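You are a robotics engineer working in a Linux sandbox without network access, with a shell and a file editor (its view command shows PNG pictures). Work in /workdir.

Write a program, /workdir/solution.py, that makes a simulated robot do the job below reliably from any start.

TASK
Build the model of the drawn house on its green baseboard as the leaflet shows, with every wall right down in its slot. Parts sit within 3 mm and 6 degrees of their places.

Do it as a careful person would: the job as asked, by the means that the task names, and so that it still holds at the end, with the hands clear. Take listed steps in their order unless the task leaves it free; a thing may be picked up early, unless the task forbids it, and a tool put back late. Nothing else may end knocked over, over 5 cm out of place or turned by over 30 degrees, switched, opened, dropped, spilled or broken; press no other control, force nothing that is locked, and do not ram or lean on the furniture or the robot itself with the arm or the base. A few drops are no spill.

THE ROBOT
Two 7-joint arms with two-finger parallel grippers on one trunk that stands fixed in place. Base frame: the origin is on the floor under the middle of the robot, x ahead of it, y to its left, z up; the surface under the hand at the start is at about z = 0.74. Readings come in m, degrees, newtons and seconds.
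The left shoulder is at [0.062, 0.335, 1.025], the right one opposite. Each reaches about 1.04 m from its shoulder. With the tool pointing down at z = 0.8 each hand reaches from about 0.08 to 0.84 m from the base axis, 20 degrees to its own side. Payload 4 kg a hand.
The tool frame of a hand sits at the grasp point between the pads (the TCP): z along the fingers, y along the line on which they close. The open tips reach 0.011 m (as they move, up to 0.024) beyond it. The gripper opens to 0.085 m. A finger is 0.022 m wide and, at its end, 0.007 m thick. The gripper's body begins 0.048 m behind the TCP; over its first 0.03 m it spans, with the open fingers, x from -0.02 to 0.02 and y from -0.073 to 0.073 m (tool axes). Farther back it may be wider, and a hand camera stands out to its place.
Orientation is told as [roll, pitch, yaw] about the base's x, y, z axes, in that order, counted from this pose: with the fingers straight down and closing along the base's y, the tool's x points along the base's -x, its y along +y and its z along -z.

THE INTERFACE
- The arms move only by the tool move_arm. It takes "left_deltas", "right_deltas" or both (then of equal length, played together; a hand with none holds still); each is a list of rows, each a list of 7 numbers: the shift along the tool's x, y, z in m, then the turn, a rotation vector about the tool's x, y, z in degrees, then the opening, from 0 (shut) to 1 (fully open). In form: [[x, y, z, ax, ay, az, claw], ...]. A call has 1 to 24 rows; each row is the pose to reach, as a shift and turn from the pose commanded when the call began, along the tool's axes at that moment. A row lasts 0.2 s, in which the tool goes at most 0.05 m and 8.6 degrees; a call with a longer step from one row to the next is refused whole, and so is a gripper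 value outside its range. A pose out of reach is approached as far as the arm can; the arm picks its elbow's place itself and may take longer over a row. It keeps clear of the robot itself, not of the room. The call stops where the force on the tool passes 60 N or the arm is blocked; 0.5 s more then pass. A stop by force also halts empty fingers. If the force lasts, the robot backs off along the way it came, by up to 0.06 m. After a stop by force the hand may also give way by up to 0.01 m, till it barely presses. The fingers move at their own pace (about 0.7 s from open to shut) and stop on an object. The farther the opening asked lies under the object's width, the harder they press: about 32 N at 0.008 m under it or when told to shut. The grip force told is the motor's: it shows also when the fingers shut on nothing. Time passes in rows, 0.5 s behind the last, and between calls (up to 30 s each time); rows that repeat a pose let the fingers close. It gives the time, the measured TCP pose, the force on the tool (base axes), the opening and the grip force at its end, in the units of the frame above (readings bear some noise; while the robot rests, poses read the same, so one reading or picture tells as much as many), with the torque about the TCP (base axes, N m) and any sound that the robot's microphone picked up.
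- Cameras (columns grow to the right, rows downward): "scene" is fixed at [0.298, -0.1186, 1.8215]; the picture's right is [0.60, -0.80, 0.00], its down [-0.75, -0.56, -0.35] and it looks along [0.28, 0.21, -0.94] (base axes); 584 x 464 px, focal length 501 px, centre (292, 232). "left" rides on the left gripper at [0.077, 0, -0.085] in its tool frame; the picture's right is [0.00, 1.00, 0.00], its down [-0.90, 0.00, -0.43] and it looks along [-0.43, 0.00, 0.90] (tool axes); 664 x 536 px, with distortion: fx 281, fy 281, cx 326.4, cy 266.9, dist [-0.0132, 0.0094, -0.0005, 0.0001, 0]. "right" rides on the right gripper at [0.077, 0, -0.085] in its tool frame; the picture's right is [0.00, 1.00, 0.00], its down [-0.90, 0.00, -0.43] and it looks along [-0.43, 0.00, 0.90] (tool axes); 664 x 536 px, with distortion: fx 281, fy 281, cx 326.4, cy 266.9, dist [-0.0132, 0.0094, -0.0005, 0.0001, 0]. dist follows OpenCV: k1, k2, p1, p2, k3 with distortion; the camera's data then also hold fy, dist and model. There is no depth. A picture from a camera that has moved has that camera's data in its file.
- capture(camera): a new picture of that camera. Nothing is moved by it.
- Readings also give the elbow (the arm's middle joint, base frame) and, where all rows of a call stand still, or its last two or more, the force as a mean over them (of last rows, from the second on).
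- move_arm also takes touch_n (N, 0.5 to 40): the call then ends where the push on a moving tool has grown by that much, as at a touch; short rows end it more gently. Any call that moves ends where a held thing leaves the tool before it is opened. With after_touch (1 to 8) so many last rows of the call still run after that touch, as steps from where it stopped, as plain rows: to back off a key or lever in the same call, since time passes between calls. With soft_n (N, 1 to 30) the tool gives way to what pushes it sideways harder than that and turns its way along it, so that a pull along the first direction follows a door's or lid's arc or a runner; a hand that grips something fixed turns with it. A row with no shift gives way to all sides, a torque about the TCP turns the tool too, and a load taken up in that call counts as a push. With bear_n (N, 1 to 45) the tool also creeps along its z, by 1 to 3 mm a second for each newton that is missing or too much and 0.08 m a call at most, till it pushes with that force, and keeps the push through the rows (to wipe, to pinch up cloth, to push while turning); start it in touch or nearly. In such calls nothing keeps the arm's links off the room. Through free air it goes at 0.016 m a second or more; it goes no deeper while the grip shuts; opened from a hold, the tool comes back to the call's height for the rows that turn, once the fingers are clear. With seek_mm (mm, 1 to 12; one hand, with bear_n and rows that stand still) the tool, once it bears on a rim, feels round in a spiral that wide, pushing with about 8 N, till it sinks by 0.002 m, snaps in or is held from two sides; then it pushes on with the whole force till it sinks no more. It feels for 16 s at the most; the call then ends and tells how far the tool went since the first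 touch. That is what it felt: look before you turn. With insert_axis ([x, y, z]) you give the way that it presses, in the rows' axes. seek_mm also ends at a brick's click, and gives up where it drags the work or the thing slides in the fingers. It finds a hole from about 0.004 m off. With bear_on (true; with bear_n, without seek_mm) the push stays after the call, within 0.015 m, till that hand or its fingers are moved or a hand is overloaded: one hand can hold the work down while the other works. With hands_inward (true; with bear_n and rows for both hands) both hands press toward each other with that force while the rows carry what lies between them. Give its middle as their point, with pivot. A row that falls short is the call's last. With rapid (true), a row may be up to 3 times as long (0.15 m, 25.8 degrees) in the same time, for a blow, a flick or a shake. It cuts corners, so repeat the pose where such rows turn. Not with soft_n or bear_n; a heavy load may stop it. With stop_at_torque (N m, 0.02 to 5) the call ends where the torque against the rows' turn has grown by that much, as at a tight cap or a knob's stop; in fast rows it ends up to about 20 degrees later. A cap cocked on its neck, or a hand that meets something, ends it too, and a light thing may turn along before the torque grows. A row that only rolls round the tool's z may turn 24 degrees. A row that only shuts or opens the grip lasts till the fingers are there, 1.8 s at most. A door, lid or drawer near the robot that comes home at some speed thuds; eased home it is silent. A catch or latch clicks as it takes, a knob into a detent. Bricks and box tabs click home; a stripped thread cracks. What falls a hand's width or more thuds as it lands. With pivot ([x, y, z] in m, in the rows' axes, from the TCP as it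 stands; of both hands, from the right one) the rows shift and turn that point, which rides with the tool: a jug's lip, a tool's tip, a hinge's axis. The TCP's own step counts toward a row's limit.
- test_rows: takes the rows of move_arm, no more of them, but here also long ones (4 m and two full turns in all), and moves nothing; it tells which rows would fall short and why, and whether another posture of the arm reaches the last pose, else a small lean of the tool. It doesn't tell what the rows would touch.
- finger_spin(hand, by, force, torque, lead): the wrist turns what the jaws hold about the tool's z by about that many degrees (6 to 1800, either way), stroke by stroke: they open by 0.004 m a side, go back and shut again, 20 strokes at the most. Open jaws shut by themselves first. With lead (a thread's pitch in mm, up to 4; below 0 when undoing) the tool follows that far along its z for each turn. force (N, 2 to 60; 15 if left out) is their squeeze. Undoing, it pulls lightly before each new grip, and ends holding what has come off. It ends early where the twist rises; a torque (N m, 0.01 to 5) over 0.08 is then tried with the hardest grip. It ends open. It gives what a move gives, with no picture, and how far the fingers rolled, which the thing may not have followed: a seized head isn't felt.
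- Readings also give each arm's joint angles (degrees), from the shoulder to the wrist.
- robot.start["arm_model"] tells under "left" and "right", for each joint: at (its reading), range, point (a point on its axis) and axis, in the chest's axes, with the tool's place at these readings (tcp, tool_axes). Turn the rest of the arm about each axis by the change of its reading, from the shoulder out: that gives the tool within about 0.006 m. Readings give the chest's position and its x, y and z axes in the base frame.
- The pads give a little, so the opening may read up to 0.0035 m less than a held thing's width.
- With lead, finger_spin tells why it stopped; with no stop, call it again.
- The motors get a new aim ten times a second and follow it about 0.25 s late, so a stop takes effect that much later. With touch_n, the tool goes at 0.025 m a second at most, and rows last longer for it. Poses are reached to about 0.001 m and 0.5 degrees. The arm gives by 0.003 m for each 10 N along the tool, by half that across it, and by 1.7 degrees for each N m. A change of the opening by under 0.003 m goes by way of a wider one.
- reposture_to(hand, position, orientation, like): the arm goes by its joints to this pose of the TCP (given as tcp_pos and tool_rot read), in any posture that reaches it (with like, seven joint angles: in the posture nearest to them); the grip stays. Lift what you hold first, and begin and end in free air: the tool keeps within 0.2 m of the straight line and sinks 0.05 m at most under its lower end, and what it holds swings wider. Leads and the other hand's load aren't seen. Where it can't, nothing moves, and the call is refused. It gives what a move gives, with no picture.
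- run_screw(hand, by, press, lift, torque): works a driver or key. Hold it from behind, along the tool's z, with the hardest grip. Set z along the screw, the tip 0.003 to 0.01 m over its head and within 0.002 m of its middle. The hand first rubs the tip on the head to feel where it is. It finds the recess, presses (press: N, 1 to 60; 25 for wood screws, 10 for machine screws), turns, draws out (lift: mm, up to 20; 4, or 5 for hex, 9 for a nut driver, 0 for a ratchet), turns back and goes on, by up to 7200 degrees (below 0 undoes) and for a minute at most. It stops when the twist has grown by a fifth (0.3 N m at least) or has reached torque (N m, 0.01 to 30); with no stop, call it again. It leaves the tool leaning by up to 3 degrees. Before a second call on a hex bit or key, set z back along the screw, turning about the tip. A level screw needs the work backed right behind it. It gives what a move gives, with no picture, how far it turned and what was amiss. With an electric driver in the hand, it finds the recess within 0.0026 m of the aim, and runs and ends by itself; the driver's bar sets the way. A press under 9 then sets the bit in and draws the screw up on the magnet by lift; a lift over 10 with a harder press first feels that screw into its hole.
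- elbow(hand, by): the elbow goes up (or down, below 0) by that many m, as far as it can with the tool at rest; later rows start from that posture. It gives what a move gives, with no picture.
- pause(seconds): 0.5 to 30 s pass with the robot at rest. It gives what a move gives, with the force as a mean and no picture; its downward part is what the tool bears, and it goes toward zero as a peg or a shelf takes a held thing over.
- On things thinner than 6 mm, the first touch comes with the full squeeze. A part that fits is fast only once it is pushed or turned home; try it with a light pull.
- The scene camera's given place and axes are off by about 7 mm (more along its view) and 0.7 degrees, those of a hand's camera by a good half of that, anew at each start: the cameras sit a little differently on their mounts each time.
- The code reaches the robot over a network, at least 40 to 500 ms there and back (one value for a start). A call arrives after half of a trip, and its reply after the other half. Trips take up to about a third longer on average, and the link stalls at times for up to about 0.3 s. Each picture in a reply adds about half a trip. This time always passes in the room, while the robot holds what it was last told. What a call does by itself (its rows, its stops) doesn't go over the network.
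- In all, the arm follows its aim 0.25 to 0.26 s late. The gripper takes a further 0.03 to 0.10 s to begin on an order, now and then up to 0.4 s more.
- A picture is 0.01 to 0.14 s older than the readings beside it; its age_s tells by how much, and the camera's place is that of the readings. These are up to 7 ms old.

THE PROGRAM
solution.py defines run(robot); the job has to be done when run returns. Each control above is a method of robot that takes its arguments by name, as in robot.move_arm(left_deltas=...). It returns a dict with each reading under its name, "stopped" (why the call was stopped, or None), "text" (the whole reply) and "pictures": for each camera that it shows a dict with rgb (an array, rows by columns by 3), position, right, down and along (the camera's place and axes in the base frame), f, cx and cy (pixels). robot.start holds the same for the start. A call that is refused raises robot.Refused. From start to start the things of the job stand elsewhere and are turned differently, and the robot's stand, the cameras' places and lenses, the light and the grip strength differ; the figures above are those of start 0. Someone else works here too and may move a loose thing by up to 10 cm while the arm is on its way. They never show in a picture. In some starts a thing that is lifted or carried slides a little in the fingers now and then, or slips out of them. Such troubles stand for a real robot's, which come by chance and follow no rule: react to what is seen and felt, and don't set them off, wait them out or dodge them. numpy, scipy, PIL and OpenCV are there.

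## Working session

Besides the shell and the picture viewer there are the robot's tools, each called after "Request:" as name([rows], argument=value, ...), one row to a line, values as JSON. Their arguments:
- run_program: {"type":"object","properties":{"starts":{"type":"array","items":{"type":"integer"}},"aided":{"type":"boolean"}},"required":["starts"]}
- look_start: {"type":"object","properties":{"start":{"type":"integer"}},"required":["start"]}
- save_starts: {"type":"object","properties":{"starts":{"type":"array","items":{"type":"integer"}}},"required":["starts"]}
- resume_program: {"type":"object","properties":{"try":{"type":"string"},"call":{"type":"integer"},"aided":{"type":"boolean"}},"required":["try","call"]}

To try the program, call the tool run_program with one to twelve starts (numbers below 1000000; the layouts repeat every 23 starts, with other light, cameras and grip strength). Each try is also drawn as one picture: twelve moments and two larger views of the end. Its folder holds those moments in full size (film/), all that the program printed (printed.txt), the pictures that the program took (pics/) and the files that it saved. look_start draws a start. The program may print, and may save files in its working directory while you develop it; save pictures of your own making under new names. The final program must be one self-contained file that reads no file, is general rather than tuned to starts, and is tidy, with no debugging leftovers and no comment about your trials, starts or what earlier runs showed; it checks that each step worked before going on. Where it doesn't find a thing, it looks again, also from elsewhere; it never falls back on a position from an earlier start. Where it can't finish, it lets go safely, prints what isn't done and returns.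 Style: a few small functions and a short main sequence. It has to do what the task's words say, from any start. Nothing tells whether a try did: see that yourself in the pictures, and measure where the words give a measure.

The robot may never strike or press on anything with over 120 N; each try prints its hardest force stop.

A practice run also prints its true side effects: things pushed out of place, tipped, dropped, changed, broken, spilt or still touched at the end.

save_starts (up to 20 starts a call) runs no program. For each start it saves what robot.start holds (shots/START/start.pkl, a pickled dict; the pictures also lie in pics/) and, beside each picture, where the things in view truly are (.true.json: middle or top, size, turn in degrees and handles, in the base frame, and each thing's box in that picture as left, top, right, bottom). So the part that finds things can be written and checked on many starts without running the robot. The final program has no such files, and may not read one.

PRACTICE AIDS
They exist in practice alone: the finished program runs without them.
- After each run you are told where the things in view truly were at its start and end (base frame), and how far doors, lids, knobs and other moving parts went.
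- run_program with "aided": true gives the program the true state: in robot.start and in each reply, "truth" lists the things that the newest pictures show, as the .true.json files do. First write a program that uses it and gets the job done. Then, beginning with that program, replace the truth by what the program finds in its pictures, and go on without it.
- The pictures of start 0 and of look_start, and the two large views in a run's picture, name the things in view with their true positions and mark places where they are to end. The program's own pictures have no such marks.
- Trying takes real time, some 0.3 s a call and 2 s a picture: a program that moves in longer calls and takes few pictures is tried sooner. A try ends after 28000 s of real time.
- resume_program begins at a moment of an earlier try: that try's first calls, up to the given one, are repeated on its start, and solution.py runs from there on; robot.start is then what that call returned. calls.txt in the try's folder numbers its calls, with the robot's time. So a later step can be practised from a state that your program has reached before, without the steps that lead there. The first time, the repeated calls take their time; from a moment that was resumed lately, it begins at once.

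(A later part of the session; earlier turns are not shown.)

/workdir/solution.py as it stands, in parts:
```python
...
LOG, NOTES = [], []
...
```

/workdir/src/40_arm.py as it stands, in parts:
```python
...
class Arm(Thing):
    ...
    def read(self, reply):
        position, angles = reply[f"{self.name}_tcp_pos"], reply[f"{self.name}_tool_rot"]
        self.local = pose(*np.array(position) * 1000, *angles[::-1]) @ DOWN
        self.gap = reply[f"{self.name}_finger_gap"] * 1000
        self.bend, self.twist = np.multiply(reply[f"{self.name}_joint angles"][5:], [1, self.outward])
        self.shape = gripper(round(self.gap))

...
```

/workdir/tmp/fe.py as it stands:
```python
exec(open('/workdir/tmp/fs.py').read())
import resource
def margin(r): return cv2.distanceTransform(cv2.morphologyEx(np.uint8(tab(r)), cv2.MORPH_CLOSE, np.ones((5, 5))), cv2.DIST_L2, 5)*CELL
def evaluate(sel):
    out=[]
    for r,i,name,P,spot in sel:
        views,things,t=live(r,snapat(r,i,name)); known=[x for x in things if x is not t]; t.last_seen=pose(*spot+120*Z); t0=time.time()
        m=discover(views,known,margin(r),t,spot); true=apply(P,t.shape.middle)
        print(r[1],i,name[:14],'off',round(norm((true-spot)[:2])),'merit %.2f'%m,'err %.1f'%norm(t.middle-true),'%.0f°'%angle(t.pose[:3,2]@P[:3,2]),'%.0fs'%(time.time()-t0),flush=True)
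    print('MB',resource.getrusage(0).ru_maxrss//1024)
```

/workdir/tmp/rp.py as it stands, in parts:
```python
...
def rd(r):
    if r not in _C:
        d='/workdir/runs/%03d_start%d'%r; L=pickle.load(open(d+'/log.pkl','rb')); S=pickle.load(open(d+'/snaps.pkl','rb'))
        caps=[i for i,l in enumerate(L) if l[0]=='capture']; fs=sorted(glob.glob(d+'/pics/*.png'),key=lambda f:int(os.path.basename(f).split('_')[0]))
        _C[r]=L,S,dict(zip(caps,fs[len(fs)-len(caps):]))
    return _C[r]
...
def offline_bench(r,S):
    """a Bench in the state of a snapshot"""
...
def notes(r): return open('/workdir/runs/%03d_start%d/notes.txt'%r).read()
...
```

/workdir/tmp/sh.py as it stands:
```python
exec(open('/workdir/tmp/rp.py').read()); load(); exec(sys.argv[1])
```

Request:
run_program(starts=[70,71,72,73,74,75,76,77], aided=true)

```text
start 70: the program ran to its end; ended at 1886 s after 832 calls; force stops 0; side effects: none; picture: runs/016_start70/film.png
truly, at the start (base frame, m): model baseboard middle [0.665, 0.05, 0.749], turned -90.0 degrees; arched door wall middle [0.674, 0.275, 0.777], turned -79.0 degrees; arched window wall middle [0.526, 0.246, 0.777], turned -79.0 degrees; tall glazed wall middle [0.576, 0.256, 0.777], turned -79.0 degrees; short plain wall middle [0.772, 0.294, 0.777], turned -79.0 degrees; long plain wall middle [0.601, 0.385, 0.777], turned -79.0 degrees; wing end wall middle [0.625, 0.265, 0.777], turned -79.0 degrees; wing back wall middle [0.65, 0.395, 0.777], turned -79.0 degrees; wing window wall middle [0.503, 0.366, 0.777], turned -79.0 degrees; short upper wall middle [0.748, 0.414, 0.774], turned -79.0 degrees; long upper wall middle [0.699, 0.404, 0.774], turned -79.0 degrees; low glazed wall middle [0.723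, 0.285, 0.774], turned -79.0 degrees; long boarded wall middle [0.552, 0.375, 0.774], turned -79.0 degrees; porch column middle [0.526, 0.083, 0.777], turned -105.0 degrees; porch column middle [0.513, 0.035, 0.777], turned -105.0 degrees; model staircase middle [0.518, -0.046, 0.766], turned 53.0 degrees
truly, at the end (base frame, m): model baseboard middle [0.665, 0.048, 0.749], turned -90.0 degrees; long plain wall middle [0.73, -0.014, 0.781], turned -90.0 degrees; wing back wall middle [0.721, 0.099, 0.781], turned -90.0 degrees; short upper wall middle [0.688, 0.035, 0.844], turned -180.0 degrees; long upper wall middle [0.797, 0.107, 0.744], turned 102.0 degrees; low glazed wall middle [0.69, -0.061, 0.844], turned -179.0 degrees; long boarded wall middle [0.649, -0.014, 0.844], turned -89.0 degrees; porch deck middle [0.667, -0.014, 0.826], turned -89.0 degrees; wing canopy middle [0.689, 0.104, 0.823], turned -90.0 degrees; wing upper storey middle [0.484, -0.343, 0.76], turned 112.0 degrees; skylight roof middle [0.596, -0.359, 0.753], turned -110.0 degrees; water tank roof middle [0.753, -0.382, 0.755], turned 175.0 degrees; slotted wall holder middle [0.635, 0.339, 0.747], turned -79.0 degrees
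Trying again: DEV DROP 11/24
Trying again: DEV DROP 8/29
Trying again: no grip would take the long plain wall to its place
Trying again: no grip would take the long plain wall to its place
Trying again: no grip would take the long plain wall to its place
Trying again: no grip would take the long plain wall to its place
Trying again: no grip would take the long plain wall to its place
Trying again: no grip would take the long plain wall to its place
Trying again: DEV DROP 12/14
Trying again: DEV DROP 10/12
Trying again: DEV DROP 14/14
Trying again: DEV DROP 13/14
Trying again: DEV DROP 21/29
Trying again: cannot get a grip on the long upper wall
Trying again: cannot get a grip on the long upper wall
Trying again: cannot get a grip on the long upper wall
Trying again: cannot get a grip on the long upper wall
Trying again: cannot get a grip on the long upper wall
Trying again: cannot get a grip on the long upper wall
Giving up: cannot get a grip on the long upper wall
Not in place: long upper wall, wing storey, wing roof, main roof
calls 833 pics 281 cpu 504

start 71: the program ran to its end; ended at 1502 s after 575 calls; force stops 0; side effects: none; picture: runs/016_start71/film.png
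truly, at the start (base frame, m): model baseboard middle [0.706, 0.05, 0.749], turned -91.0 degrees; arched door wall middle [0.667, 0.274, 0.777], turned -91.0 degrees; arched window wall middle [0.517, 0.277, 0.777], turned -91.0 degrees; tall glazed wall middle [0.567, 0.276, 0.777], turned -91.0 degrees; short plain wall middle [0.767, 0.272, 0.777], turned -91.0 degrees; long plain wall middle [0.619, 0.397, 0.777], turned -91.0 degrees; wing end wall middle [0.617, 0.275, 0.777], turned -91.0 degrees; wing back wall middle [0.669, 0.396, 0.777], turned -91.0 degrees; wing window wall middle [0.519, 0.399, 0.777], turned -91.0 degrees; short upper wall middle [0.769, 0.394, 0.774], turned -91.0 degrees; long upper wall middle [0.719, 0.395, 0.774], turned -91.0 degrees; low glazed wall middle [0.717, 0.273, 0.774], turned -91.0 degrees; long boarded wall middle [0.569, 0.398, 0.774], turned -91.0 degrees; porch column middle [0.578, 0.14, 0.777], turned -104.0 degrees; porch column middle [0.566, 0.091, 0.777], turned -104.0 degrees; model staircase middle [0.579, -0.019, 0.766], turned -144.0 degrees
truly, at the end (base frame, m): model baseboard middle [0.706, 0.05, 0.749], turned -91.0 degrees; wing window wall middle [0.718, 0.1, 0.781], turned 89.0 degrees; short upper wall middle [0.73, 0.037, 0.844], turned 179.0 degrees; long upper wall middle [0.719, 0.395, 0.774], turned -91.0 degrees; low glazed wall middle [0.729, -0.059, 0.844], turned -1.0 degrees; long boarded wall middle [0.533, 0.342, 0.758], turned -91.0 degrees; porch column middle [0.65, 0.031, 0.781], turned -113.0 degrees; porch column middle [0.648, -0.054, 0.781], turned -113.0 degrees; porch deck middle [0.708, -0.011, 0.826], turned -91.0 degrees; wing canopy middle [0.732, 0.106, 0.823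], turned -90.0 degrees; wing upper storey middle [0.565, -0.39, 0.76], turned -96.0 degrees; skylight roof middle [0.648, -0.349, 0.753], turned -90.0 degrees; water tank roof middle [0.774, -0.421, 0.755], turned 23.0 degrees; slotted wall holder middle [0.643, 0.344, 0.747], turned -91.0 degrees
Trying again: DEV DROP 6/9
Trying again: DEV DROP 8/29
Trying again: no grip would take the long boarded wall to its place
Trying again: no grip would take the long boarded wall to its place
Trying again: no grip would take the long boarded wall to its place
Trying again: no grip would take the long boarded wall to its place
Trying again: no grip would take the long boarded wall to its place
Trying again: no grip would take the long boarded wall to its place
Giving up: no grip would take the long boarded wall to its place
Not in place: long boarded wall, long upper wall, wing storey, wing roof, main roof
calls 576 pics 195 cpu 356

start 72: the program ran to its end; ended at 1433 s after 682 calls; force stops 0; side effects: none; picture: runs/016_start72/film.png
truly, at the start (base frame, m): model baseboard middle [0.604, 0.045, 0.749], turned -96.0 degrees; arched door wall middle [0.61, 0.287, 0.777], turned -78.0 degrees; arched window wall middle [0.463, 0.257, 0.777], turned -78.0 degrees; tall glazed wall middle [0.512, 0.267, 0.777], turned -78.0 degrees; short plain wall middle [0.708, 0.307, 0.777], turned -78.0 degrees; long plain wall middle [0.536, 0.396, 0.777], turned -78.0 degrees; wing end wall middle [0.561, 0.277, 0.777], turned -78.0 degrees; wing back wall middle [0.585, 0.407, 0.777], turned -78.0 degrees; wing window wall middle [0.438, 0.376, 0.777], turned -78.0 degrees; short upper wall middle [0.683, 0.427, 0.774], turned -78.0 degrees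; long upper wall middle [0.634, 0.417, 0.774], turned -78.0 degrees; low glazed wall middle [0.659, 0.297, 0.774], turned -78.0 degrees; long boarded wall middle [0.487, 0.386, 0.774], turned -78.0 degrees; porch column middle [0.471, 0.1, 0.777], turned -89.0 degrees; porch column middle [0.472, 0.05, 0.777], turned -89.0 degrees; model staircase middle [0.431, -0.053, 0.766], turned 26.0 degrees
truly, at the end (base frame, m): model baseboard middle [0.604, 0.045, 0.749], turned -96.0 degrees; arched window wall middle [0.584, 0.014, 0.781], turned -96.0 degrees; short plain wall middle [0.626, 0.029, 0.781], turned -6.0 degrees; wing end wall middle [0.648, 0.148, 0.781], turned 174.0 degrees; wing back wall middle [0.665, 0.09, 0.781], turned -96.0 degrees; wing window wall middle [0.621, 0.094, 0.781], turned 84.0 degrees; short upper wall middle [0.626, 0.028, 0.844], turned -5.0 degrees; long boarded wall middle [0.582, -0.015, 0.844], turned -96.0 degrees; porch column middle [0.537, -0.053, 0.781], turned -90.0 degrees; porch column middle [0.546, 0.031, 0.781], turned -104.0 degrees; porch deck middle [0.6, -0.017, 0.826], turned -96.0 degrees; wing canopy middle [0.633, 0.098, 0.823], turned -96.0 degrees; wing upper storey middle [0.642, 0.09, 0.844], turned -96.0 degrees; skylight roof middle [0.642, 0.09, 0.87], turned -96.0 degrees; water tank roof middle [0.621, -0.019, 0.882], turned 84.0 degrees; slotted wall holder middle [0.571, 0.351, 0.747], turned -78.0 degrees
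Trying again: DEV DROP 17/13
Trying again: DEV DROP 8/10
Trying again: DEV DROP 11/7
Trying again: DEV DROP 14/12
Trying again: DEV DROP 29/29
The house is built.
calls 683 pics 238 cpu 245

start 73: the program ran to its end; ended at 1712 s after 735 calls; force stops 0; side effects: none; picture: runs/016_start73/film.png
truly, at the start (base frame, m): model baseboard middle [0.618, -0.059, 0.749], turned -77.0 degrees; arched door wall middle [0.578, 0.182, 0.777], turned -97.0 degrees; arched window wall middle [0.429, 0.2, 0.777], turned -97.0 degrees; tall glazed wall middle [0.478, 0.194, 0.777], turned -97.0 degrees; short plain wall middle [0.677, 0.17, 0.777], turned -97.0 degrees; long plain wall middle [0.543, 0.309, 0.777], turned -97.0 degrees; wing end wall middle [0.528, 0.188, 0.777], turned -97.0 degrees; wing back wall middle [0.593, 0.303, 0.777], turned -97.0 degrees; wing window wall middle [0.444, 0.322, 0.777], turned -97.0 degrees; short upper wall middle [0.692, 0.291, 0.774], turned -97.0 degrees; long upper wall middle [0.642, 0.297, 0.774], turned -97.0 degrees; low glazed wall middle [0.627, 0.176, 0.774], turned -97.0 degrees; long boarded wall middle [0.493, 0.315, 0.774], turned -97.0 degrees; porch column middle [0.454, 0.054, 0.777], turned -94.0 degrees; porch column middle [0.45, 0.005, 0.777], turned -94.0 degrees; model staircase middle [0.457, -0.113, 0.766], turned 52.0 degrees
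truly, at the end (base frame, m): model baseboard middle [0.617, -0.059, 0.749], turned -78.0 degrees; arched window wall middle [0.608, -0.095, 0.781], turned -78.0 degrees; short plain wall middle [0.643, -0.068, 0.781], turned 13.0 degrees; wing window wall middle [0.618, -0.008, 0.781], turned 102.0 degrees; short upper wall middle [0.644, -0.067, 0.845], turned -168.0 degrees; long upper wall middle [0.694, -0.105, 0.844], turned 103.0 degrees; long boarded wall middle [0.616, -0.123, 0.844], turned 103.0 degrees; porch column middle [0.567, -0.091, 0.781], turned -121.0 degrees; porch column middle [0.585, -0.173, 0.781], turned -122.0 degrees; porch deck middle [0.633, -0.119, 0.826], turned -77.0 degrees; wing canopy middle [0.63, 0.001, 0.823], turned -78.0 degrees; wing upper storey middle [0.641, -0.004, 0.844], turned 102.0 degrees; skylight roof middle [0.641, -0.004, 0.87], turned 102.0 degrees; water tank roof middle [0.655, -0.114, 0.883], turned -77.0 degrees; slotted wall holder middle [0.561, 0.255, 0.747], turned -97.0 degrees
Trying again: DEV DROP 7/12
Trying again: DEV DROP 8/6
Trying again: the fingers missed the wing deck
Trying again: DEV DROP 19/19
Trying again: DEV DROP 8/7
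Trying again: DEV DROP 18/27
Trying again: DEV DROP 37/31
Trying again: DEV DROP 14/12
Trying again: no grip would take the long boarded wall to its place
Trying again: no grip would take the long boarded wall to its place
Trying again: no grip would take the long boarded wall to its place
Trying again: no grip would take the long boarded wall to its place
Trying again: no grip would take the long boarded wall to its place
Trying again: no grip would take the long boarded wall to its place
Giving up: no grip would take the long boarded wall to its place
Not in place: long boarded wall
calls 736 pics 245 cpu 308

start 74: the program ran to its end; ended at 1233 s after 470 calls; force stops 0; side effects: none; picture: runs/016_start74/film.png
truly, at the start (base frame, m): model baseboard middle [0.683, 0.062, 0.749], turned 86.0 degrees; arched door wall middle [0.682, 0.288, 0.777], turned -89.0 degrees; arched window wall middle [0.532, 0.286, 0.777], turned -89.0 degrees; tall glazed wall middle [0.582, 0.287, 0.777], turned -89.0 degrees; short plain wall middle [0.782, 0.289, 0.777], turned -89.0 degrees; long plain wall middle [0.63, 0.409, 0.777], turned -89.0 degrees; wing end wall middle [0.632, 0.287, 0.777], turned -89.0 degrees; wing back wall middle [0.68, 0.41, 0.777], turned -89.0 degrees; wing window wall middle [0.53, 0.408, 0.777], turned -89.0 degrees; short upper wall middle [0.78, 0.411, 0.774], turned -89.0 degrees; long upper wall middle [0.73, 0.41, 0.774], turned -89.0 degrees; low glazed wall middle [0.732, 0.288, 0.774], turned -89.0 degrees; long boarded wall middle [0.58, 0.409, 0.774], turned -89.0 degrees; porch column middle [0.553, 0.16, 0.777], turned -98.0 degrees; porch column middle [0.546, 0.11, 0.777], turned -98.0 degrees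; model staircase middle [0.841, 0.071, 0.766], turned 20.0 degrees
truly, at the end (base frame, m): model baseboard middle [0.682, 0.063, 0.749], turned 86.0 degrees; arched door wall middle [0.705, 0.147, 0.781], turned -94.0 degrees; arched window wall middle [0.701, 0.095, 0.781], turned -94.0 degrees; tall glazed wall middle [0.666, 0.174, 0.781], turned -4.0 degrees; short plain wall middle [0.659, 0.078, 0.781], turned 176.0 degrees; long plain wall middle [0.623, 0.129, 0.781], turned 86.0 degrees; wing end wall middle [0.641, -0.04, 0.781], turned 176.0 degrees; wing back wall middle [0.623, 0.017, 0.781], turned 86.0 degrees; wing window wall middle [0.667, 0.014, 0.781], turned 86.0 degrees; short upper wall middle [0.781, 0.411, 0.774], turned -89.0 degrees; long upper wall middle [0.731, 0.41, 0.774], turned -89.0 degrees; low glazed wall middle [0.732, 0.288, 0.774], turned -89.0 degrees; long boarded wall middle [0.581, 0.409, 0.774], turned -89.0 degrees; porch column middle [0.553, 0.16, 0.777], turned -98.0 degrees; porch column middle [0.84, 0.007, 0.747], turned 93.0 degrees; porch deck middle [0.583, -0.167, 0.759], turned -9.0 degrees
Trying again: the left arm was stopped on its way
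Trying again: DEV DROP 6/6
Trying again: no grip would take the left column to its place
Trying again: no grip would take the left column to its place
Trying again: no grip would take the left column to its place
Trying again: no grip would take the left column to its place
Trying again: no grip would take the left column to its place
Trying again: no grip would take the left column to its place
Giving up: no grip would take the left column to its place
Not in place: left column, right column, wing deck, porch deck, low glazed wall, short upper wall, long boarded wall, long upper wall, wing storey, wing roof, main roof
calls 471 pics 156 cpu 288

start 75: the program ran to its end; ended at 1468 s after 553 calls; force stops 0; side effects: hm stand tipped; picture: runs/016_start75/film.png
truly, at the start (base frame, m): model baseboard middle [0.665, 0.0, 0.749], turned -90.0 degrees; arched door wall middle [0.639, 0.222, 0.777], turned -103.0 degrees; arched window wall middle [0.493, 0.256, 0.777], turned -103.0 degrees; tall glazed wall middle [0.542, 0.245, 0.777], turned -103.0 degrees; short plain wall middle [0.736, 0.199, 0.777], turned -103.0 degrees; long plain wall middle [0.618, 0.352, 0.777], turned -103.0 degrees; wing end wall middle [0.59, 0.233, 0.777], turned -103.0 degrees; wing back wall middle [0.667, 0.341, 0.777], turned -103.0 degrees; wing window wall middle [0.521, 0.375, 0.777], turned -103.0 degrees; short upper wall middle [0.764, 0.318, 0.774], turned -103.0 degrees; long upper wall middle [0.716, 0.329, 0.774], turned -103.0 degrees; low glazed wall middle [0.688, 0.211, 0.774], turned -103.0 degrees; long boarded wall middle [0.57, 0.364, 0.774], turned -103.0 degrees; porch column middle [0.542, -0.02, 0.777], turned -96.0 degrees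; porch column middle [0.537, -0.07, 0.777], turned -96.0 degrees; model staircase middle [0.537, 0.061, 0.766], turned -7.0 degrees
truly, at the end (base frame, m): model baseboard middle [0.665, 0.0, 0.749], turned -90.0 degrees; arched door wall middle [0.649, -0.085, 0.781], turned 90.0 degrees; arched window wall middle [0.649, -0.033, 0.781], turned 90.0 degrees; tall glazed wall middle [0.689, -0.11, 0.781], turned 180.0 degrees; short plain wall middle [0.689, -0.014, 0.781], turned 180.0 degrees; long plain wall middle [0.729, -0.062, 0.781], turned -90.0 degrees; wing end wall middle [0.7, 0.106, 0.781], turned 179.0 degrees; wing back wall middle [0.722, 0.051, 0.781], turned 90.0 degrees; wing window wall middle [0.677, 0.05, 0.781], turned 90.0 degrees; short upper wall middle [0.764, 0.318, 0.774], turned -103.0 degrees; long upper wall middle [0.716, 0.329, 0.774], turned -103.0 degrees; low glazed wall middle [0.688, 0.211, 0.774], turned -103.0 degrees; long boarded wall middle [0.57, 0.364, 0.774], turned -103.0 degrees; porch column middle [0.49, 0.164, 0.747], turned 66.0 degrees; porch column middle [0.54, -0.006, 0.748], turned -9.0 degrees; model staircase middle [0.689, -0.062, 0.776], turned -90.0 degrees
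Trying again: DEV DROP 11/14
Trying again: DEV DROP 12/27
Trying again: DEV DROP 8/4
Trying again: no grip would take the left column to its place
Trying again: no grip would take the left column to its place
Trying again: no grip would take the left column to its place
Trying again: the left column slipped out of the fingers
Trying again: no grip would take the left column to its place
Trying again: no grip would take the left column to its place
Giving up: no grip would take the left column to its place
Not in place: left column, right column, wing deck, porch deck, low glazed wall, short upper wall, long boarded wall, long upper wall, wing storey, wing roof, main roof
calls 554 pics 189 cpu 380

start 76: the program ran to its end; ended at 1484 s after 657 calls; force stops 0; side effects: none; picture: runs/016_start76/film.png
truly, at the start (base frame, m): model baseboard middle [0.744, 0.091, 0.749], turned -81.0 degrees; arched door wall middle [0.683, 0.331, 0.777], turned -86.0 degrees; arched window wall middle [0.533, 0.322, 0.777], turned -86.0 degrees; tall glazed wall middle [0.583, 0.325, 0.777], turned -86.0 degrees; short plain wall middle [0.783, 0.337, 0.777], turned -86.0 degrees; long plain wall middle [0.626, 0.45, 0.777], turned -86.0 degrees; wing end wall middle [0.633, 0.328, 0.777], turned -86.0 degrees; wing back wall middle [0.675, 0.453, 0.777], turned -86.0 degrees; wing window wall middle [0.526, 0.443, 0.777], turned -86.0 degrees; short upper wall middle [0.775, 0.459, 0.774], turned -86.0 degrees; long upper wall middle [0.725, 0.456, 0.774], turned -86.0 degrees; low glazed wall middle [0.733, 0.334, 0.774], turned -86.0 degrees; long boarded wall middle [0.576, 0.447, 0.774], turned -86.0 degrees; porch column middle [0.522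, 0.097, 0.777], turned -86.0 degrees; porch column middle [0.526, 0.047, 0.777], turned -86.0 degrees; model staircase middle [0.598, -0.034, 0.766], turned 27.0 degrees
truly, at the end (base frame, m): model baseboard middle [0.72, 0.085, 0.749], turned -74.0 degrees; short upper wall middle [0.749, 0.078, 0.844], turned -165.0 degrees; long upper wall middle [0.835, 0.247, 0.744], turned 94.0 degrees; low glazed wall middle [0.774, -0.014, 0.844], turned 16.0 degrees; long boarded wall middle [0.722, 0.021, 0.844], turned 106.0 degrees; porch deck middle [0.74, 0.026, 0.826], turned -75.0 degrees; wing canopy middle [0.729, 0.146, 0.823], turned -74.0 degrees; wing upper storey middle [0.547, -0.297, 0.76], turned -93.0 degrees; skylight roof middle [0.651, -0.305, 0.753], turned -117.0 degrees; water tank roof middle [0.808, -0.353, 0.755], turned -109.0 degrees; slotted wall holder middle [0.654, 0.399, 0.747], turned -86.0 degrees
Trying again: DEV DROP 14/18
Trying again: DEV DROP 17/14
Trying again: DEV DROP 31/28
Trying again: DEV DROP 17/33
Trying again: no grip would take the long upper wall to its place
Trying again: no grip would take the long upper wall to its place
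Trying again: no grip would take the long upper wall to its place
Trying again: no grip would take the long upper wall to its place
Trying again: no grip would take the long upper wall to its place
Trying again: no grip would take the long upper wall to its place
Giving up: no grip would take the long upper wall to its place
Not in place: long upper wall, wing storey, wing roof, main roof
calls 658 pics 222 cpu 329

start 77: the program ran to its end; ended at 1522 s after 610 calls; force stops 0; side effects: none; picture: runs/016_start77/film.png
truly, at the start (base frame, m): model baseboard middle [0.72, -0.113, 0.749], turned -90.0 degrees; arched door wall middle [0.683, 0.142, 0.777], turned -93.0 degrees; arched window wall middle [0.534, 0.15, 0.777], turned -93.0 degrees; tall glazed wall middle [0.584, 0.147, 0.777], turned -93.0 degrees; short plain wall middle [0.783, 0.137, 0.777], turned -93.0 degrees; long plain wall middle [0.64, 0.267, 0.777], turned -93.0 degrees; wing end wall middle [0.634, 0.145, 0.777], turned -93.0 degrees; wing back wall middle [0.69, 0.264, 0.777], turned -93.0 degrees; wing window wall middle [0.54, 0.272, 0.777], turned -93.0 degrees; short upper wall middle [0.789, 0.259, 0.774], turned -93.0 degrees; long upper wall middle [0.74, 0.262, 0.774], turned -93.0 degrees; low glazed wall middle [0.733, 0.14, 0.774], turned -93.0 degrees; long boarded wall middle [0.59, 0.269, 0.774], turned -93.0 degrees; porch column middle [0.561, -0.084, 0.777], turned -77.0 degrees; porch column middle [0.572, -0.133, 0.777], turned -77.0 degrees; model staircase middle [0.566, -0.204, 0.766], turned 117.0 degrees
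truly, at the end (base frame, m): model baseboard middle [0.7, -0.112, 0.749], turned -95.0 degrees; arched window wall middle [0.682, -0.143, 0.781], turned -95.0 degrees; tall glazed wall middle [0.714, -0.223, 0.781], turned 175.0 degrees; short plain wall middle [0.723, -0.128, 0.781], turned -6.0 degrees; wing window wall middle [0.717, -0.062, 0.781], turned -95.0 degrees; short upper wall middle [0.723, -0.127, 0.844], turned 175.0 degrees; low glazed wall middle [0.714, -0.222, 0.844], turned -5.0 degrees; long boarded wall middle [0.679, -0.171, 0.844], turned -96.0 degrees; porch column middle [0.643, -0.127, 0.781], turned -95.0 degrees; porch column middle [0.635, -0.21, 0.781], turned 139.0 degrees; porch deck middle [0.696, -0.173, 0.826], turned -95.0 degrees; wing canopy middle [0.73, -0.058, 0.823], turned -95.0 degrees; wing upper storey middle [0.739, -0.065, 0.844], turned 84.0 degrees; skylight roof middle [0.739, -0.065, 0.87], turned -96.0 degrees; water tank roof middle [0.719, -0.175, 0.882], turned -95.0 degrees
Trying again: DEV DROP 6/4
Trying again: the fingers missed the wing deck
Trying again: DEV DROP 7/7
The house is built.
calls 611 pics 214 cpu 154
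```

```bash
cd /workdir && cp -r src tmp/src_016 && cat > tmp/dr.py <<'E'
import sys,re,glob
for d in sorted(glob.glob('/workdir/runs/'+sys.argv[1])):
    print('==',d.split('/')[-1]); line=''; on=False
    for l in open(d+'/notes.txt'):
        w=l.split()
        if len(w)<2: continue
        br=[[float(x) for x in b.split()] for b in re.findall(r'\[([-\d. ]+)\]',l)]
        ab=lambda s:''.join(x[0] for x in s.split())
        if w[1]=='MISHAP' and ('DEV' in l or 'stopped' in l or 'slipped' in l) and not on: on=True; line=w[0]+':'
        elif w[1]=='fallen': m=re.search(r'fallen (\D*) (-?[\d.]+)',l); line+=f" {w[0]}{ab(m[1])}{m[2].lstrip('0')}"+(f"({br[0][0]:.0f},{br[0][1]:.0f},{br[0][2]:.0f})" if float(m[2])>.35 else '')
        elif w[1]=='drag' and len(br)==2: line+=f' DRAG({br[1][0]-br[0][0]:.0f},{br[1][1]-br[0][1]:.0f})'
        elif w[1]=='review': m=re.search(r'review (\D*) (-?[\d.]+)',l); line+=f' rev:{ab(m[1])}{m[2][1:]}'
        elif w[1]=='plan' and on: m=re.search(r'(left|right) w (\S+) final (\S+)',l); line+=f" {m[1][0].upper()}{m[2]}{'' if m[3]=='True' else 'via'}"; fin=m[3]=='True'
        elif w[1]=='MISHAP' and 'grip' not in l: line+=' !!'+' '.join(w[:1]+w[2:])
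        elif w[1]=='>>' and not re.search(r'hand\): touch \[|thud \[',l): line+=' <'+w[0]+' '+' '.join(w[3:])[:70]+'>'
        elif w[1]=='placed' and (on and fin or not on and line): print(line,'OK'); line=''; on=False
    if line: print(line)
E
python tmp/dr.py "016_start7[0156]" | sed -E 's/ [0-9]+[a-z]+[0-9.]+\([-0-9,]+\)( [0-9]+[a-z]+[0-9.]+\()/\1/g'; python tmp/dr.py "016_start7[34]" | sed -E 's/ [0-9]+[a-z]+[0-9.]+\([-0-9,]+\)( [0-9]+[a-z]+[0-9.]+\()/\1/g'
```

```text
== 016_start70
52: 65s.27 81s.48(626,-37,774) L16via L16 OK
 <140 the left tool went since the first touch: [0.0001, -0.0009, -0.0007] [> OK
211: 232lpw1.05(679,218,757) rev:lgw.77 DRAG(30,0) 256lpw1.03(695,216,755) DRAG(30,0) 280lpw1.03(695,216,756) DRAG(30,0) 304lpw1.02(697,216,755) DRAG(30,0) 328lpw.98(699,216,755) DRAG(30,0) 352lpw1.01(721,212,754) DRAG(30,0) 376lpw1.04(748,212,752) L61via L61via R8 OK
445: 467wew1.14(664,133,761) rev:s.80 rev:spw.67 L34via L34 OK
599: 621wd.73(703,9,822) rev:lpw.83 L56 OK
 rev:lpw.96 OK
673: 695lgw1.04(683,-62,828) R70 OK
724: 745suw.96(697,119,844) R70 OK
795: 816luw1.09(798,107,744)
== 016_start71
276: 299wd.91(738,-24,821) L56 OK
393: 414lbw1.04(623,312,758) DRAG(-90,0) 439lbw1.11(564,312,758) DRAG(-30,0) 464lbw.90(549,312,758) DRAG(-23,-55) 489lbw.95(548,305,758) DRAG(-21,21) 514lbw.79(539,321,758) DRAG(-11,28) 539lbw.87(534,342,758) DRAG(-11,-28) 564lbw.78(534,334,758) DRAG(-11,28)
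== 016_start75
73: 95tgw.92(651,-11,790) R8 OK
164: 186aww1.29(502,110,744) L46via R46via R8 OK
336: 357lc.91(614,-28,766) DRAG(-139,-57) 381lc.85(486,-22,753) rev:rc.11 381rc.35 DRAG(-23,-55) 405lc1.09(480,-30,747) DRAG(-11,-28) 429lc1.09(471,-45,748) L15 <450 the left tool went since the first touch: [0.004, 0.0024, -0.0054] | s> <455 the left tool went since the first touch: [-0.0051, 0.0007, -0.0088] |> !!456 the left column slipped out of the fingers 470lc.08 478lc.18 495lc1.04(629,146,748) DRAG(-150,0) 519lc1.16(594,145,748) DRAG(-120,0) 543lc1.17(539,144,748) DRAG(-55,23)
== 016_start76
59: 80s1.17(704,26,778) L16 OK
127: 149spw1.05(747,78,783) L8 OK
426: 447lbw.99(723,18,850) L8 OK
474: 495luw1.24(877,174,744) rev:lgw.72 rev:suw.85 DRAG(-59,63) 521luw1.18(843,208,744) DRAG(-20,21) 546luw1.37(825,224,744) DRAG(11,28) 571luw1.22(834,246,744) DRAG(-11,-28) 596luw1.39(823,219,744) DRAG(11,28) 621luw1.28(835,245,745) DRAG(-11,-28) 646luw1.34(825,220,745) DRAG(11,28)
== 016_start73
72: 93tgw.90(600,-2,762) R70 OK
266: 287lc1.40(566,-91,783) R15 OK
357: 378wd1.09(635,-8,820) L14 OK
411: 432pd1.37(624,-138,822) R24 OK
521: 542luw1.05(714,110,754) R55via L8 OK
624: 646wr1.03(640,-4,868) L16 OK
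679: 700mr.74(658,-133,878) rev:lbw.89 R24 OK
== 016_start74
172: 193wew1.06(666,254,771) L8via R8 OK
287: 309lc1.15(857,72,748) DRAG(-51,22) 334lc1.22(852,70,748) DRAG(-41,109) 359lc1.32(851,75,748) rev:tgw.51 DRAG(-39,41) 384lc1.18(856,33,748) DRAG(-52,21) 409lc1.17(857,10,748) DRAG(-58,-61) 435lc1.38(842,7,749) DRAG(-39,41) 459lc1.32(841,8,748) DRAG(-39,41)
```

```bash
cd /workdir && tail -32 runs/016_start73/notes.txt | cut -c1-150 | head -16; grep -n "MISHAP the left arm" -B3 runs/016_start74/notes.txt | cut -c1-250; python tmp/sh.py "
ims=[]
for s,i in ((70,232),(70,816),(71,414),(71,539),(75,357),(75,495),(76,495),(74,309)):
    r=(16,s); S=[x for x in rd(r)[1] if x['i']==i][0]; views,things,t=live(r,S)
    im=draw(views[0],things,t.middle,190,dots=0); cv2.putText(im,f'{s}:{i}',(5,25),0,.8,(255,255,0),2); ims.append(im)
sheet(ims,4,.85,'/workdir/tmp/a.png')
"
```

```text
 660 relocate baseboard 0.77 [617.83 -58.86 740.00 0.00 0.00 -77.44]
 660 measure wing roof 0.91 [-0.47 0.73 15.60 0.33 0.26 -0.19] slip [0.15 -0.00 0.39 0.09 -0.02 0.00] gap 16.30
 661 down [-0.27 -0.55 0.66 0.14 -0.38 -0.23]
 666 relocate baseboard 0.87 [618.19 -58.77 740.00 0.00 0.00 -77.56]
 666 relocate wing roof 0.95 [-0.28 0.05 33.16 0.35 0.09 -0.08]
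 666 placed wing roof [-0.28 0.05 0.16 0.35 0.09 -0.08]
 670 recognise main roof [0.75 0.75 0.75 0.75 0.12 0.12] [663.45 -486.14 740.00 0.00 0.00 133.97]
 670 plan main roof right w 24 final True cost 0.24 lean 0.00 [654.96 -114.17 866.95 -0.03 0.01 102.70]
 672 relocate main roof 0.94 [663.69 -485.91 740.00 0.00 0.00 134.05]
 675 at grip [-0.28 1.75 -1.67 -0.40 0.00 -0.15] 24.10
 679 MISHAP DEV DROP 14/12
 692 fallen main roof 0.80 [657.65 -132.83 877.47] [3.82 17.65 137.47] up [0.06 0.00 1.00]
 700 fallen main roof 0.74 [657.76 -132.83 877.50] [0.11 -0.00 137.50] up [0.05 0.00 1.00]
 700 review long boarded wall 0.89 [-0.03 -0.32 0.51 -6.16 -0.11 -0.15]
 700 plan main roof right w 24 final True cost 0.25 lean 3.15 [654.42 -114.23 866.95 -0.01 -0.03 -77.34]
 702 relocate main roof 0.95 [657.99 -133.10 870.68 -2.08 -2.71 -78.90]
86- 166 relocate wing end wall 0.88 [60.84 -25.15 6.78 0.02 0.02 0.53]
87- 169 at grip [-0.96 -1.48 1.49 0.08 -0.18 -0.25] 8.00
88- 172    >> 384.20 stopped in row 10 (left hand): the held thing left the tool; the commanded pose is now the measured one [0.20 -1.30 0.20]
89: 172 MISHAP the left arm was stopped on its way
```

View /workdir/tmp/a.png

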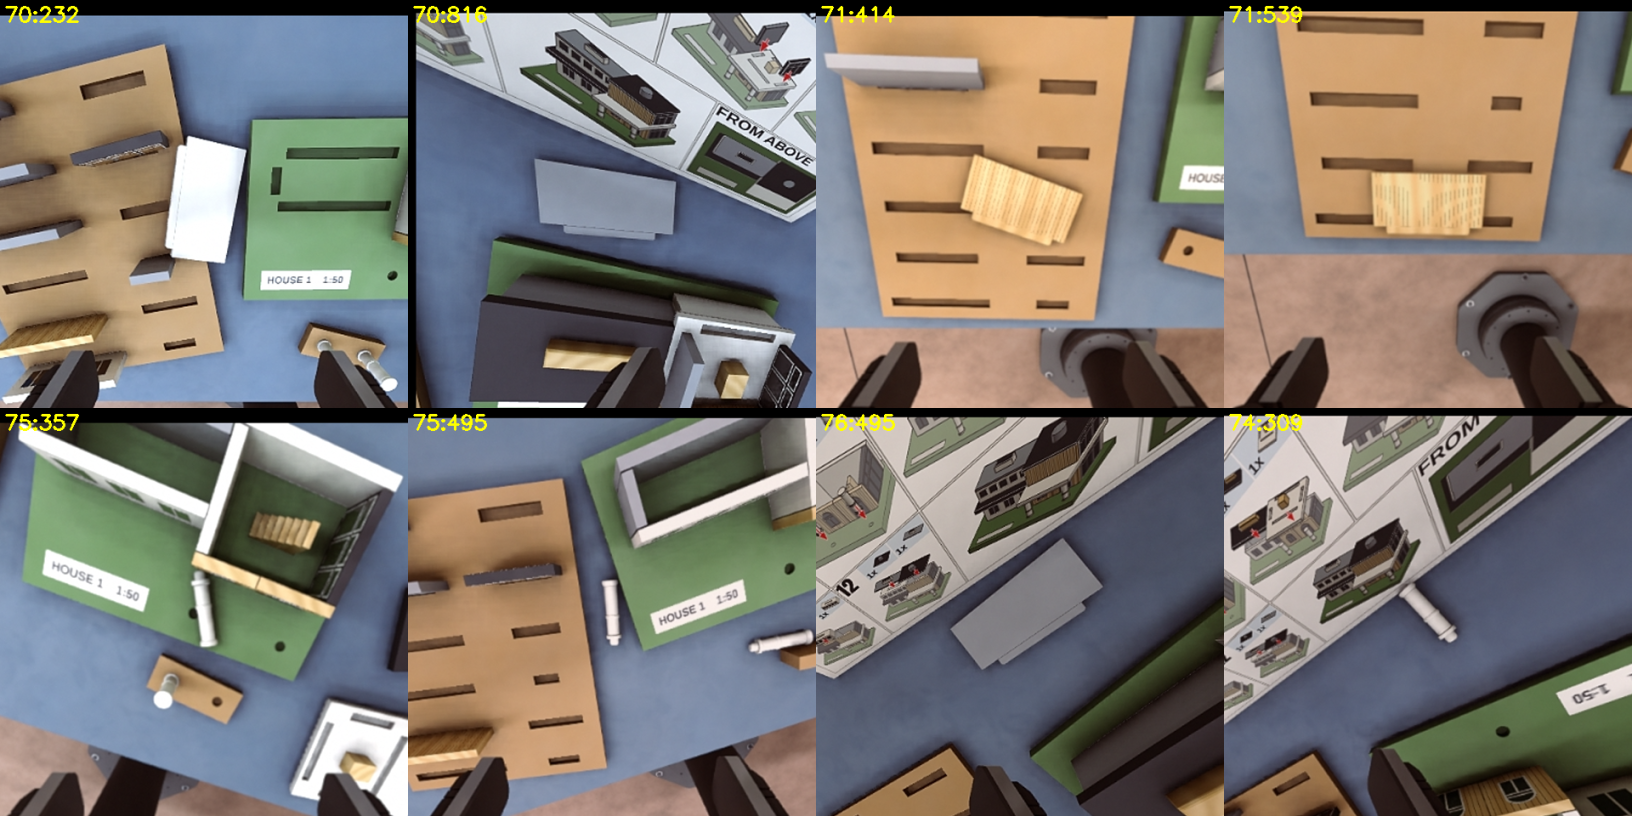

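```bash
cd /workdir && tail -16 runs/016_start73/notes.txt | cut -c1-130 | head -10; cat > tmp/ng.py <<'E'
exec(open('tmp/fe.py').read())
CASES=[((16,70),232),((16,70),816),((16,71),414),((16,71),539),((16,75),357),((16,75),495),((16,75),519),((16,76),495),((16,76),571),((16,74),309),((13,49),326),((13,57),203),((13,60),74)]
def case(r,i):
    S=[x for x in rd(r)[1] if x['i']==i][0]; b,p=offline_bench(r,S); b.table=margin(r); NOTES.clear(); return b,p
E
python tmp/sh.py "
exec(open('tmp/ng.py').read())
for r,i in CASES:
    b,p=case(r,i); o=b.besides(p)
    tools,widths=grips(p.shape); c=grip_costs(b.arms,p.shape,p.pose[None],tools,widths)[0]; ok=np.flatnonzero(np.isfinite(c))
    free=[j for j in ok if np.isfinite(crowding(p,p.pose,tools[j%len(tools)],widths[j%len(tools)],o,False))]
    sp=free_spots(b,p); st=resting_places(p,o,sp)
    print(r[1],i,'reach',len(ok),'free',len(free),'spots',len(sp),'stops',len(st),[round(t,1) for _,t in rests(p)], np.array(sp)[1:4,:2].round().tolist())
"
```

```text
 705 at grip [1.86 0.33 -0.92 0.15 0.09 0.08] 23.80
 710 relocate baseboard 0.75 [617.86 -58.61 740.00 0.00 0.00 -77.59]
 710 measure main roof 0.80 [-0.41 -3.08 35.82 0.40 0.04 0.02] slip [0.07 -2.43 -1.36 0.14 0.04 0.09] gap 23.80
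 713 relocate baseboard 0.77 [617.86 -58.57 740.00 0.00 0.00 -77.65]
 713 measure main roof 0.88 [0.14 -0.97 13.24 -0.03 -0.11 0.08] slip [0.01 0.06 0.19 0.01 0.08 0.01] gap 23.80
 714 down [0.86 0.08 0.05 0.14 0.05 -0.02]
 719 relocate baseboard 0.76 [618.13 -58.45 740.00 0.00 0.00 -77.53]
 719 relocate main roof 0.73 [0.22 21.92 59.89 0.28 0.28 -0.05]
 719 placed main roof [0.22 -0.08 -0.11 0.28 0.28 -0.05]
 719 MISHAP no grip would take the long boarded wall to its place
70 232 reach 98 free 0 spots 21 stops 1164 [np.float64(7.2), np.float64(82.2), np.float64(4.4), np.float64(82.2), np.float64(4.4), np.float64(7.8)] [[540.0, -56.0], [648.0, -128.0], [648.0, -164.0]]
70 816 reach 78 free 0 spots 21 stops 1256 [np.float64(7.8), np.float64(81.2), np.float64(4.4), np.float64(81.2), np.float64(4.4), np.float64(8.8)] [[504.0, -56.0], [504.0, -92.0], [540.0, -56.0]]
71 414 reach 210 free 0 spots 21 stops 1192 [np.float64(7.9), np.float64(81.3), np.float64(4.4), np.float64(81.3), np.float64(4.4), np.float64(8.7)] [[576.0, 16.0], [576.0, -20.0], [576.0, -56.0]]
71 539 reach 179 free 0 spots 21 stops 1192 [np.float64(7.9), np.float64(81.3), np.float64(4.4), np.float64(81.3), np.float64(4.4), np.float64(8.7)] [[576.0, 16.0], [576.0, -20.0], [576.0, -56.0]]
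75 357 reach 141 free 13 spots 21 stops 504 [np.float64(7.2), np.float64(14.7)] [[504.0, 16.0], [504.0, -20.0], [504.0, 52.0]]
75 495 reach 121 free 0 spots 21 stops 504 [np.float64(7.2), np.float64(14.7)] [[504.0, 16.0], [504.0, 52.0], [504.0, 88.0]]
75 519 reach 127 free 0 spots 21 stops 504 [np.float64(7.2), np.float64(14.7)] [[504.0, 16.0], [504.0, 52.0], [504.0, 88.0]]
76 495 reach 0 free 0 spots 21 stops 1196 [np.float64(7.8), np.float64(81.2), np.float64(4.4), np.float64(81.2), np.float64(4.4), np.float64(8.8)] [[576.0, -20.0], [576.0, -56.0], [612.0, 16.0]]
76 571 reach 0 free 0 spots 21 stops 1196 [np.float64(7.8), np.float64(81.2), np.float64(4.4), np.float64(81.2), np.float64(4.4), np.float64(8.8)] [[576.0, -20.0], [576.0, -56.0], [612.0, 16.0]]
74 309 reach 64 free 11 spots 21 stops 504 [np.float64(7.2), np.float64(14.7)] [[540.0, 16.0], [540.0, -20.0], [540.0, 52.0]]
49 326 reach 70 free 0 spots 21 stops 1142 [np.float64(7.2), np.float64(82.2), np.float64(3.8), np.float64(82.2), np.float64(3.8), np.float64(7.8)] [[468.0, -20.0], [612.0, -128.0], [612.0, -164.0]]
57 203 reach 42 free 5 spots 21 stops 1238 [np.float64(7.2), np.float64(82.2), np.float64(4.4), np.float64(82.2), np.float64(4.4), np.float64(7.8)] [[468.0, -128.0], [504.0, -380.0], [468.0, 412.0]]
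60 74 reach 40 free 0 spots 21 stops 952 [np.float64(22.1), np.float64(62.5), np.float64(62.5), np.float64(27.5)] [[504.0, -20.0], [504.0, -56.0], [504.0, -92.0]]
```

```bash
cd /workdir && grep -n -A14 "429 plan" runs/016_start75/notes.txt | grep -v baseboard | cut -c1-200; ls runs/016_start75/film | tr '\n' ' '; python tmp/sh.py "
r=(16,75); F=sorted(glob.glob('runs/016_start75/film/*')); ims=[cv2.resize(cv2.imread(f)[...,::-1],(584,464)) for f in F[-6:]]
sheet(ims,3,.8,'/workdir/tmp/a.png')
"
```

```text
179: 429 plan left column left w 15 final True cost 5.30 lean 37.79 [609.54 -19.59 751.00 0.00 0.00 135.00]
180- 433 relocate left column 0.71 [503.93 -41.96 747.49 75.32 -62.56 -69.01]
181- 436 at grip [-1.26 -0.09 0.41 0.12 0.01 0.14] 14.70
183- 441 measure left column 0.67 [1.00 5.95 83.40 4.19 -0.45 -0.21] slip [0.98 4.78 2.52 3.98 -0.82 -0.19] gap 14.70
185- 444 measure left column 0.75 [0.05 -0.64 15.84 -0.78 -0.35 0.24] slip [0.31 -0.51 0.63 -0.75 -0.34 -0.07] gap 14.70
186- 445    >> 1123.60 stopped in row 14 (left hand): touch [-0.80 -0.50 0.70]
187- 445 down [0.01 -1.45 8.27 -0.19 -0.05 -0.25]
189- 448 measure left column 0.76 [1.31 0.76 12.16 0.56 -0.56 -0.25] slip [0.50 0.04 0.11 0.24 -0.49 -0.10] gap 14.70
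190- 449    >> 1129.30 stopped in row 13 (left hand): touch [-1.10 0.40 0.60]
191- 449 down [-0.78 -0.09 8.30 -0.27 0.00 0.54]
192- 450    >> 1133.60 the left tool went since the first touch: [0.004, 0.0024, -0.0054] | stopped in row 2 (left hand): it sank and bears again, or is held from two sides; the commanded pose is now 
193- 450 seek [-1.70 -5.25 3.13]
00_0s.png 01_48s.png 02_83s.png 03_152s.png 04_230s.png 05_338s.png 06_486s.png 07_670s.png 08_940s.png 09_1101s.png 10_1295s.png 11_1468s.png 
```

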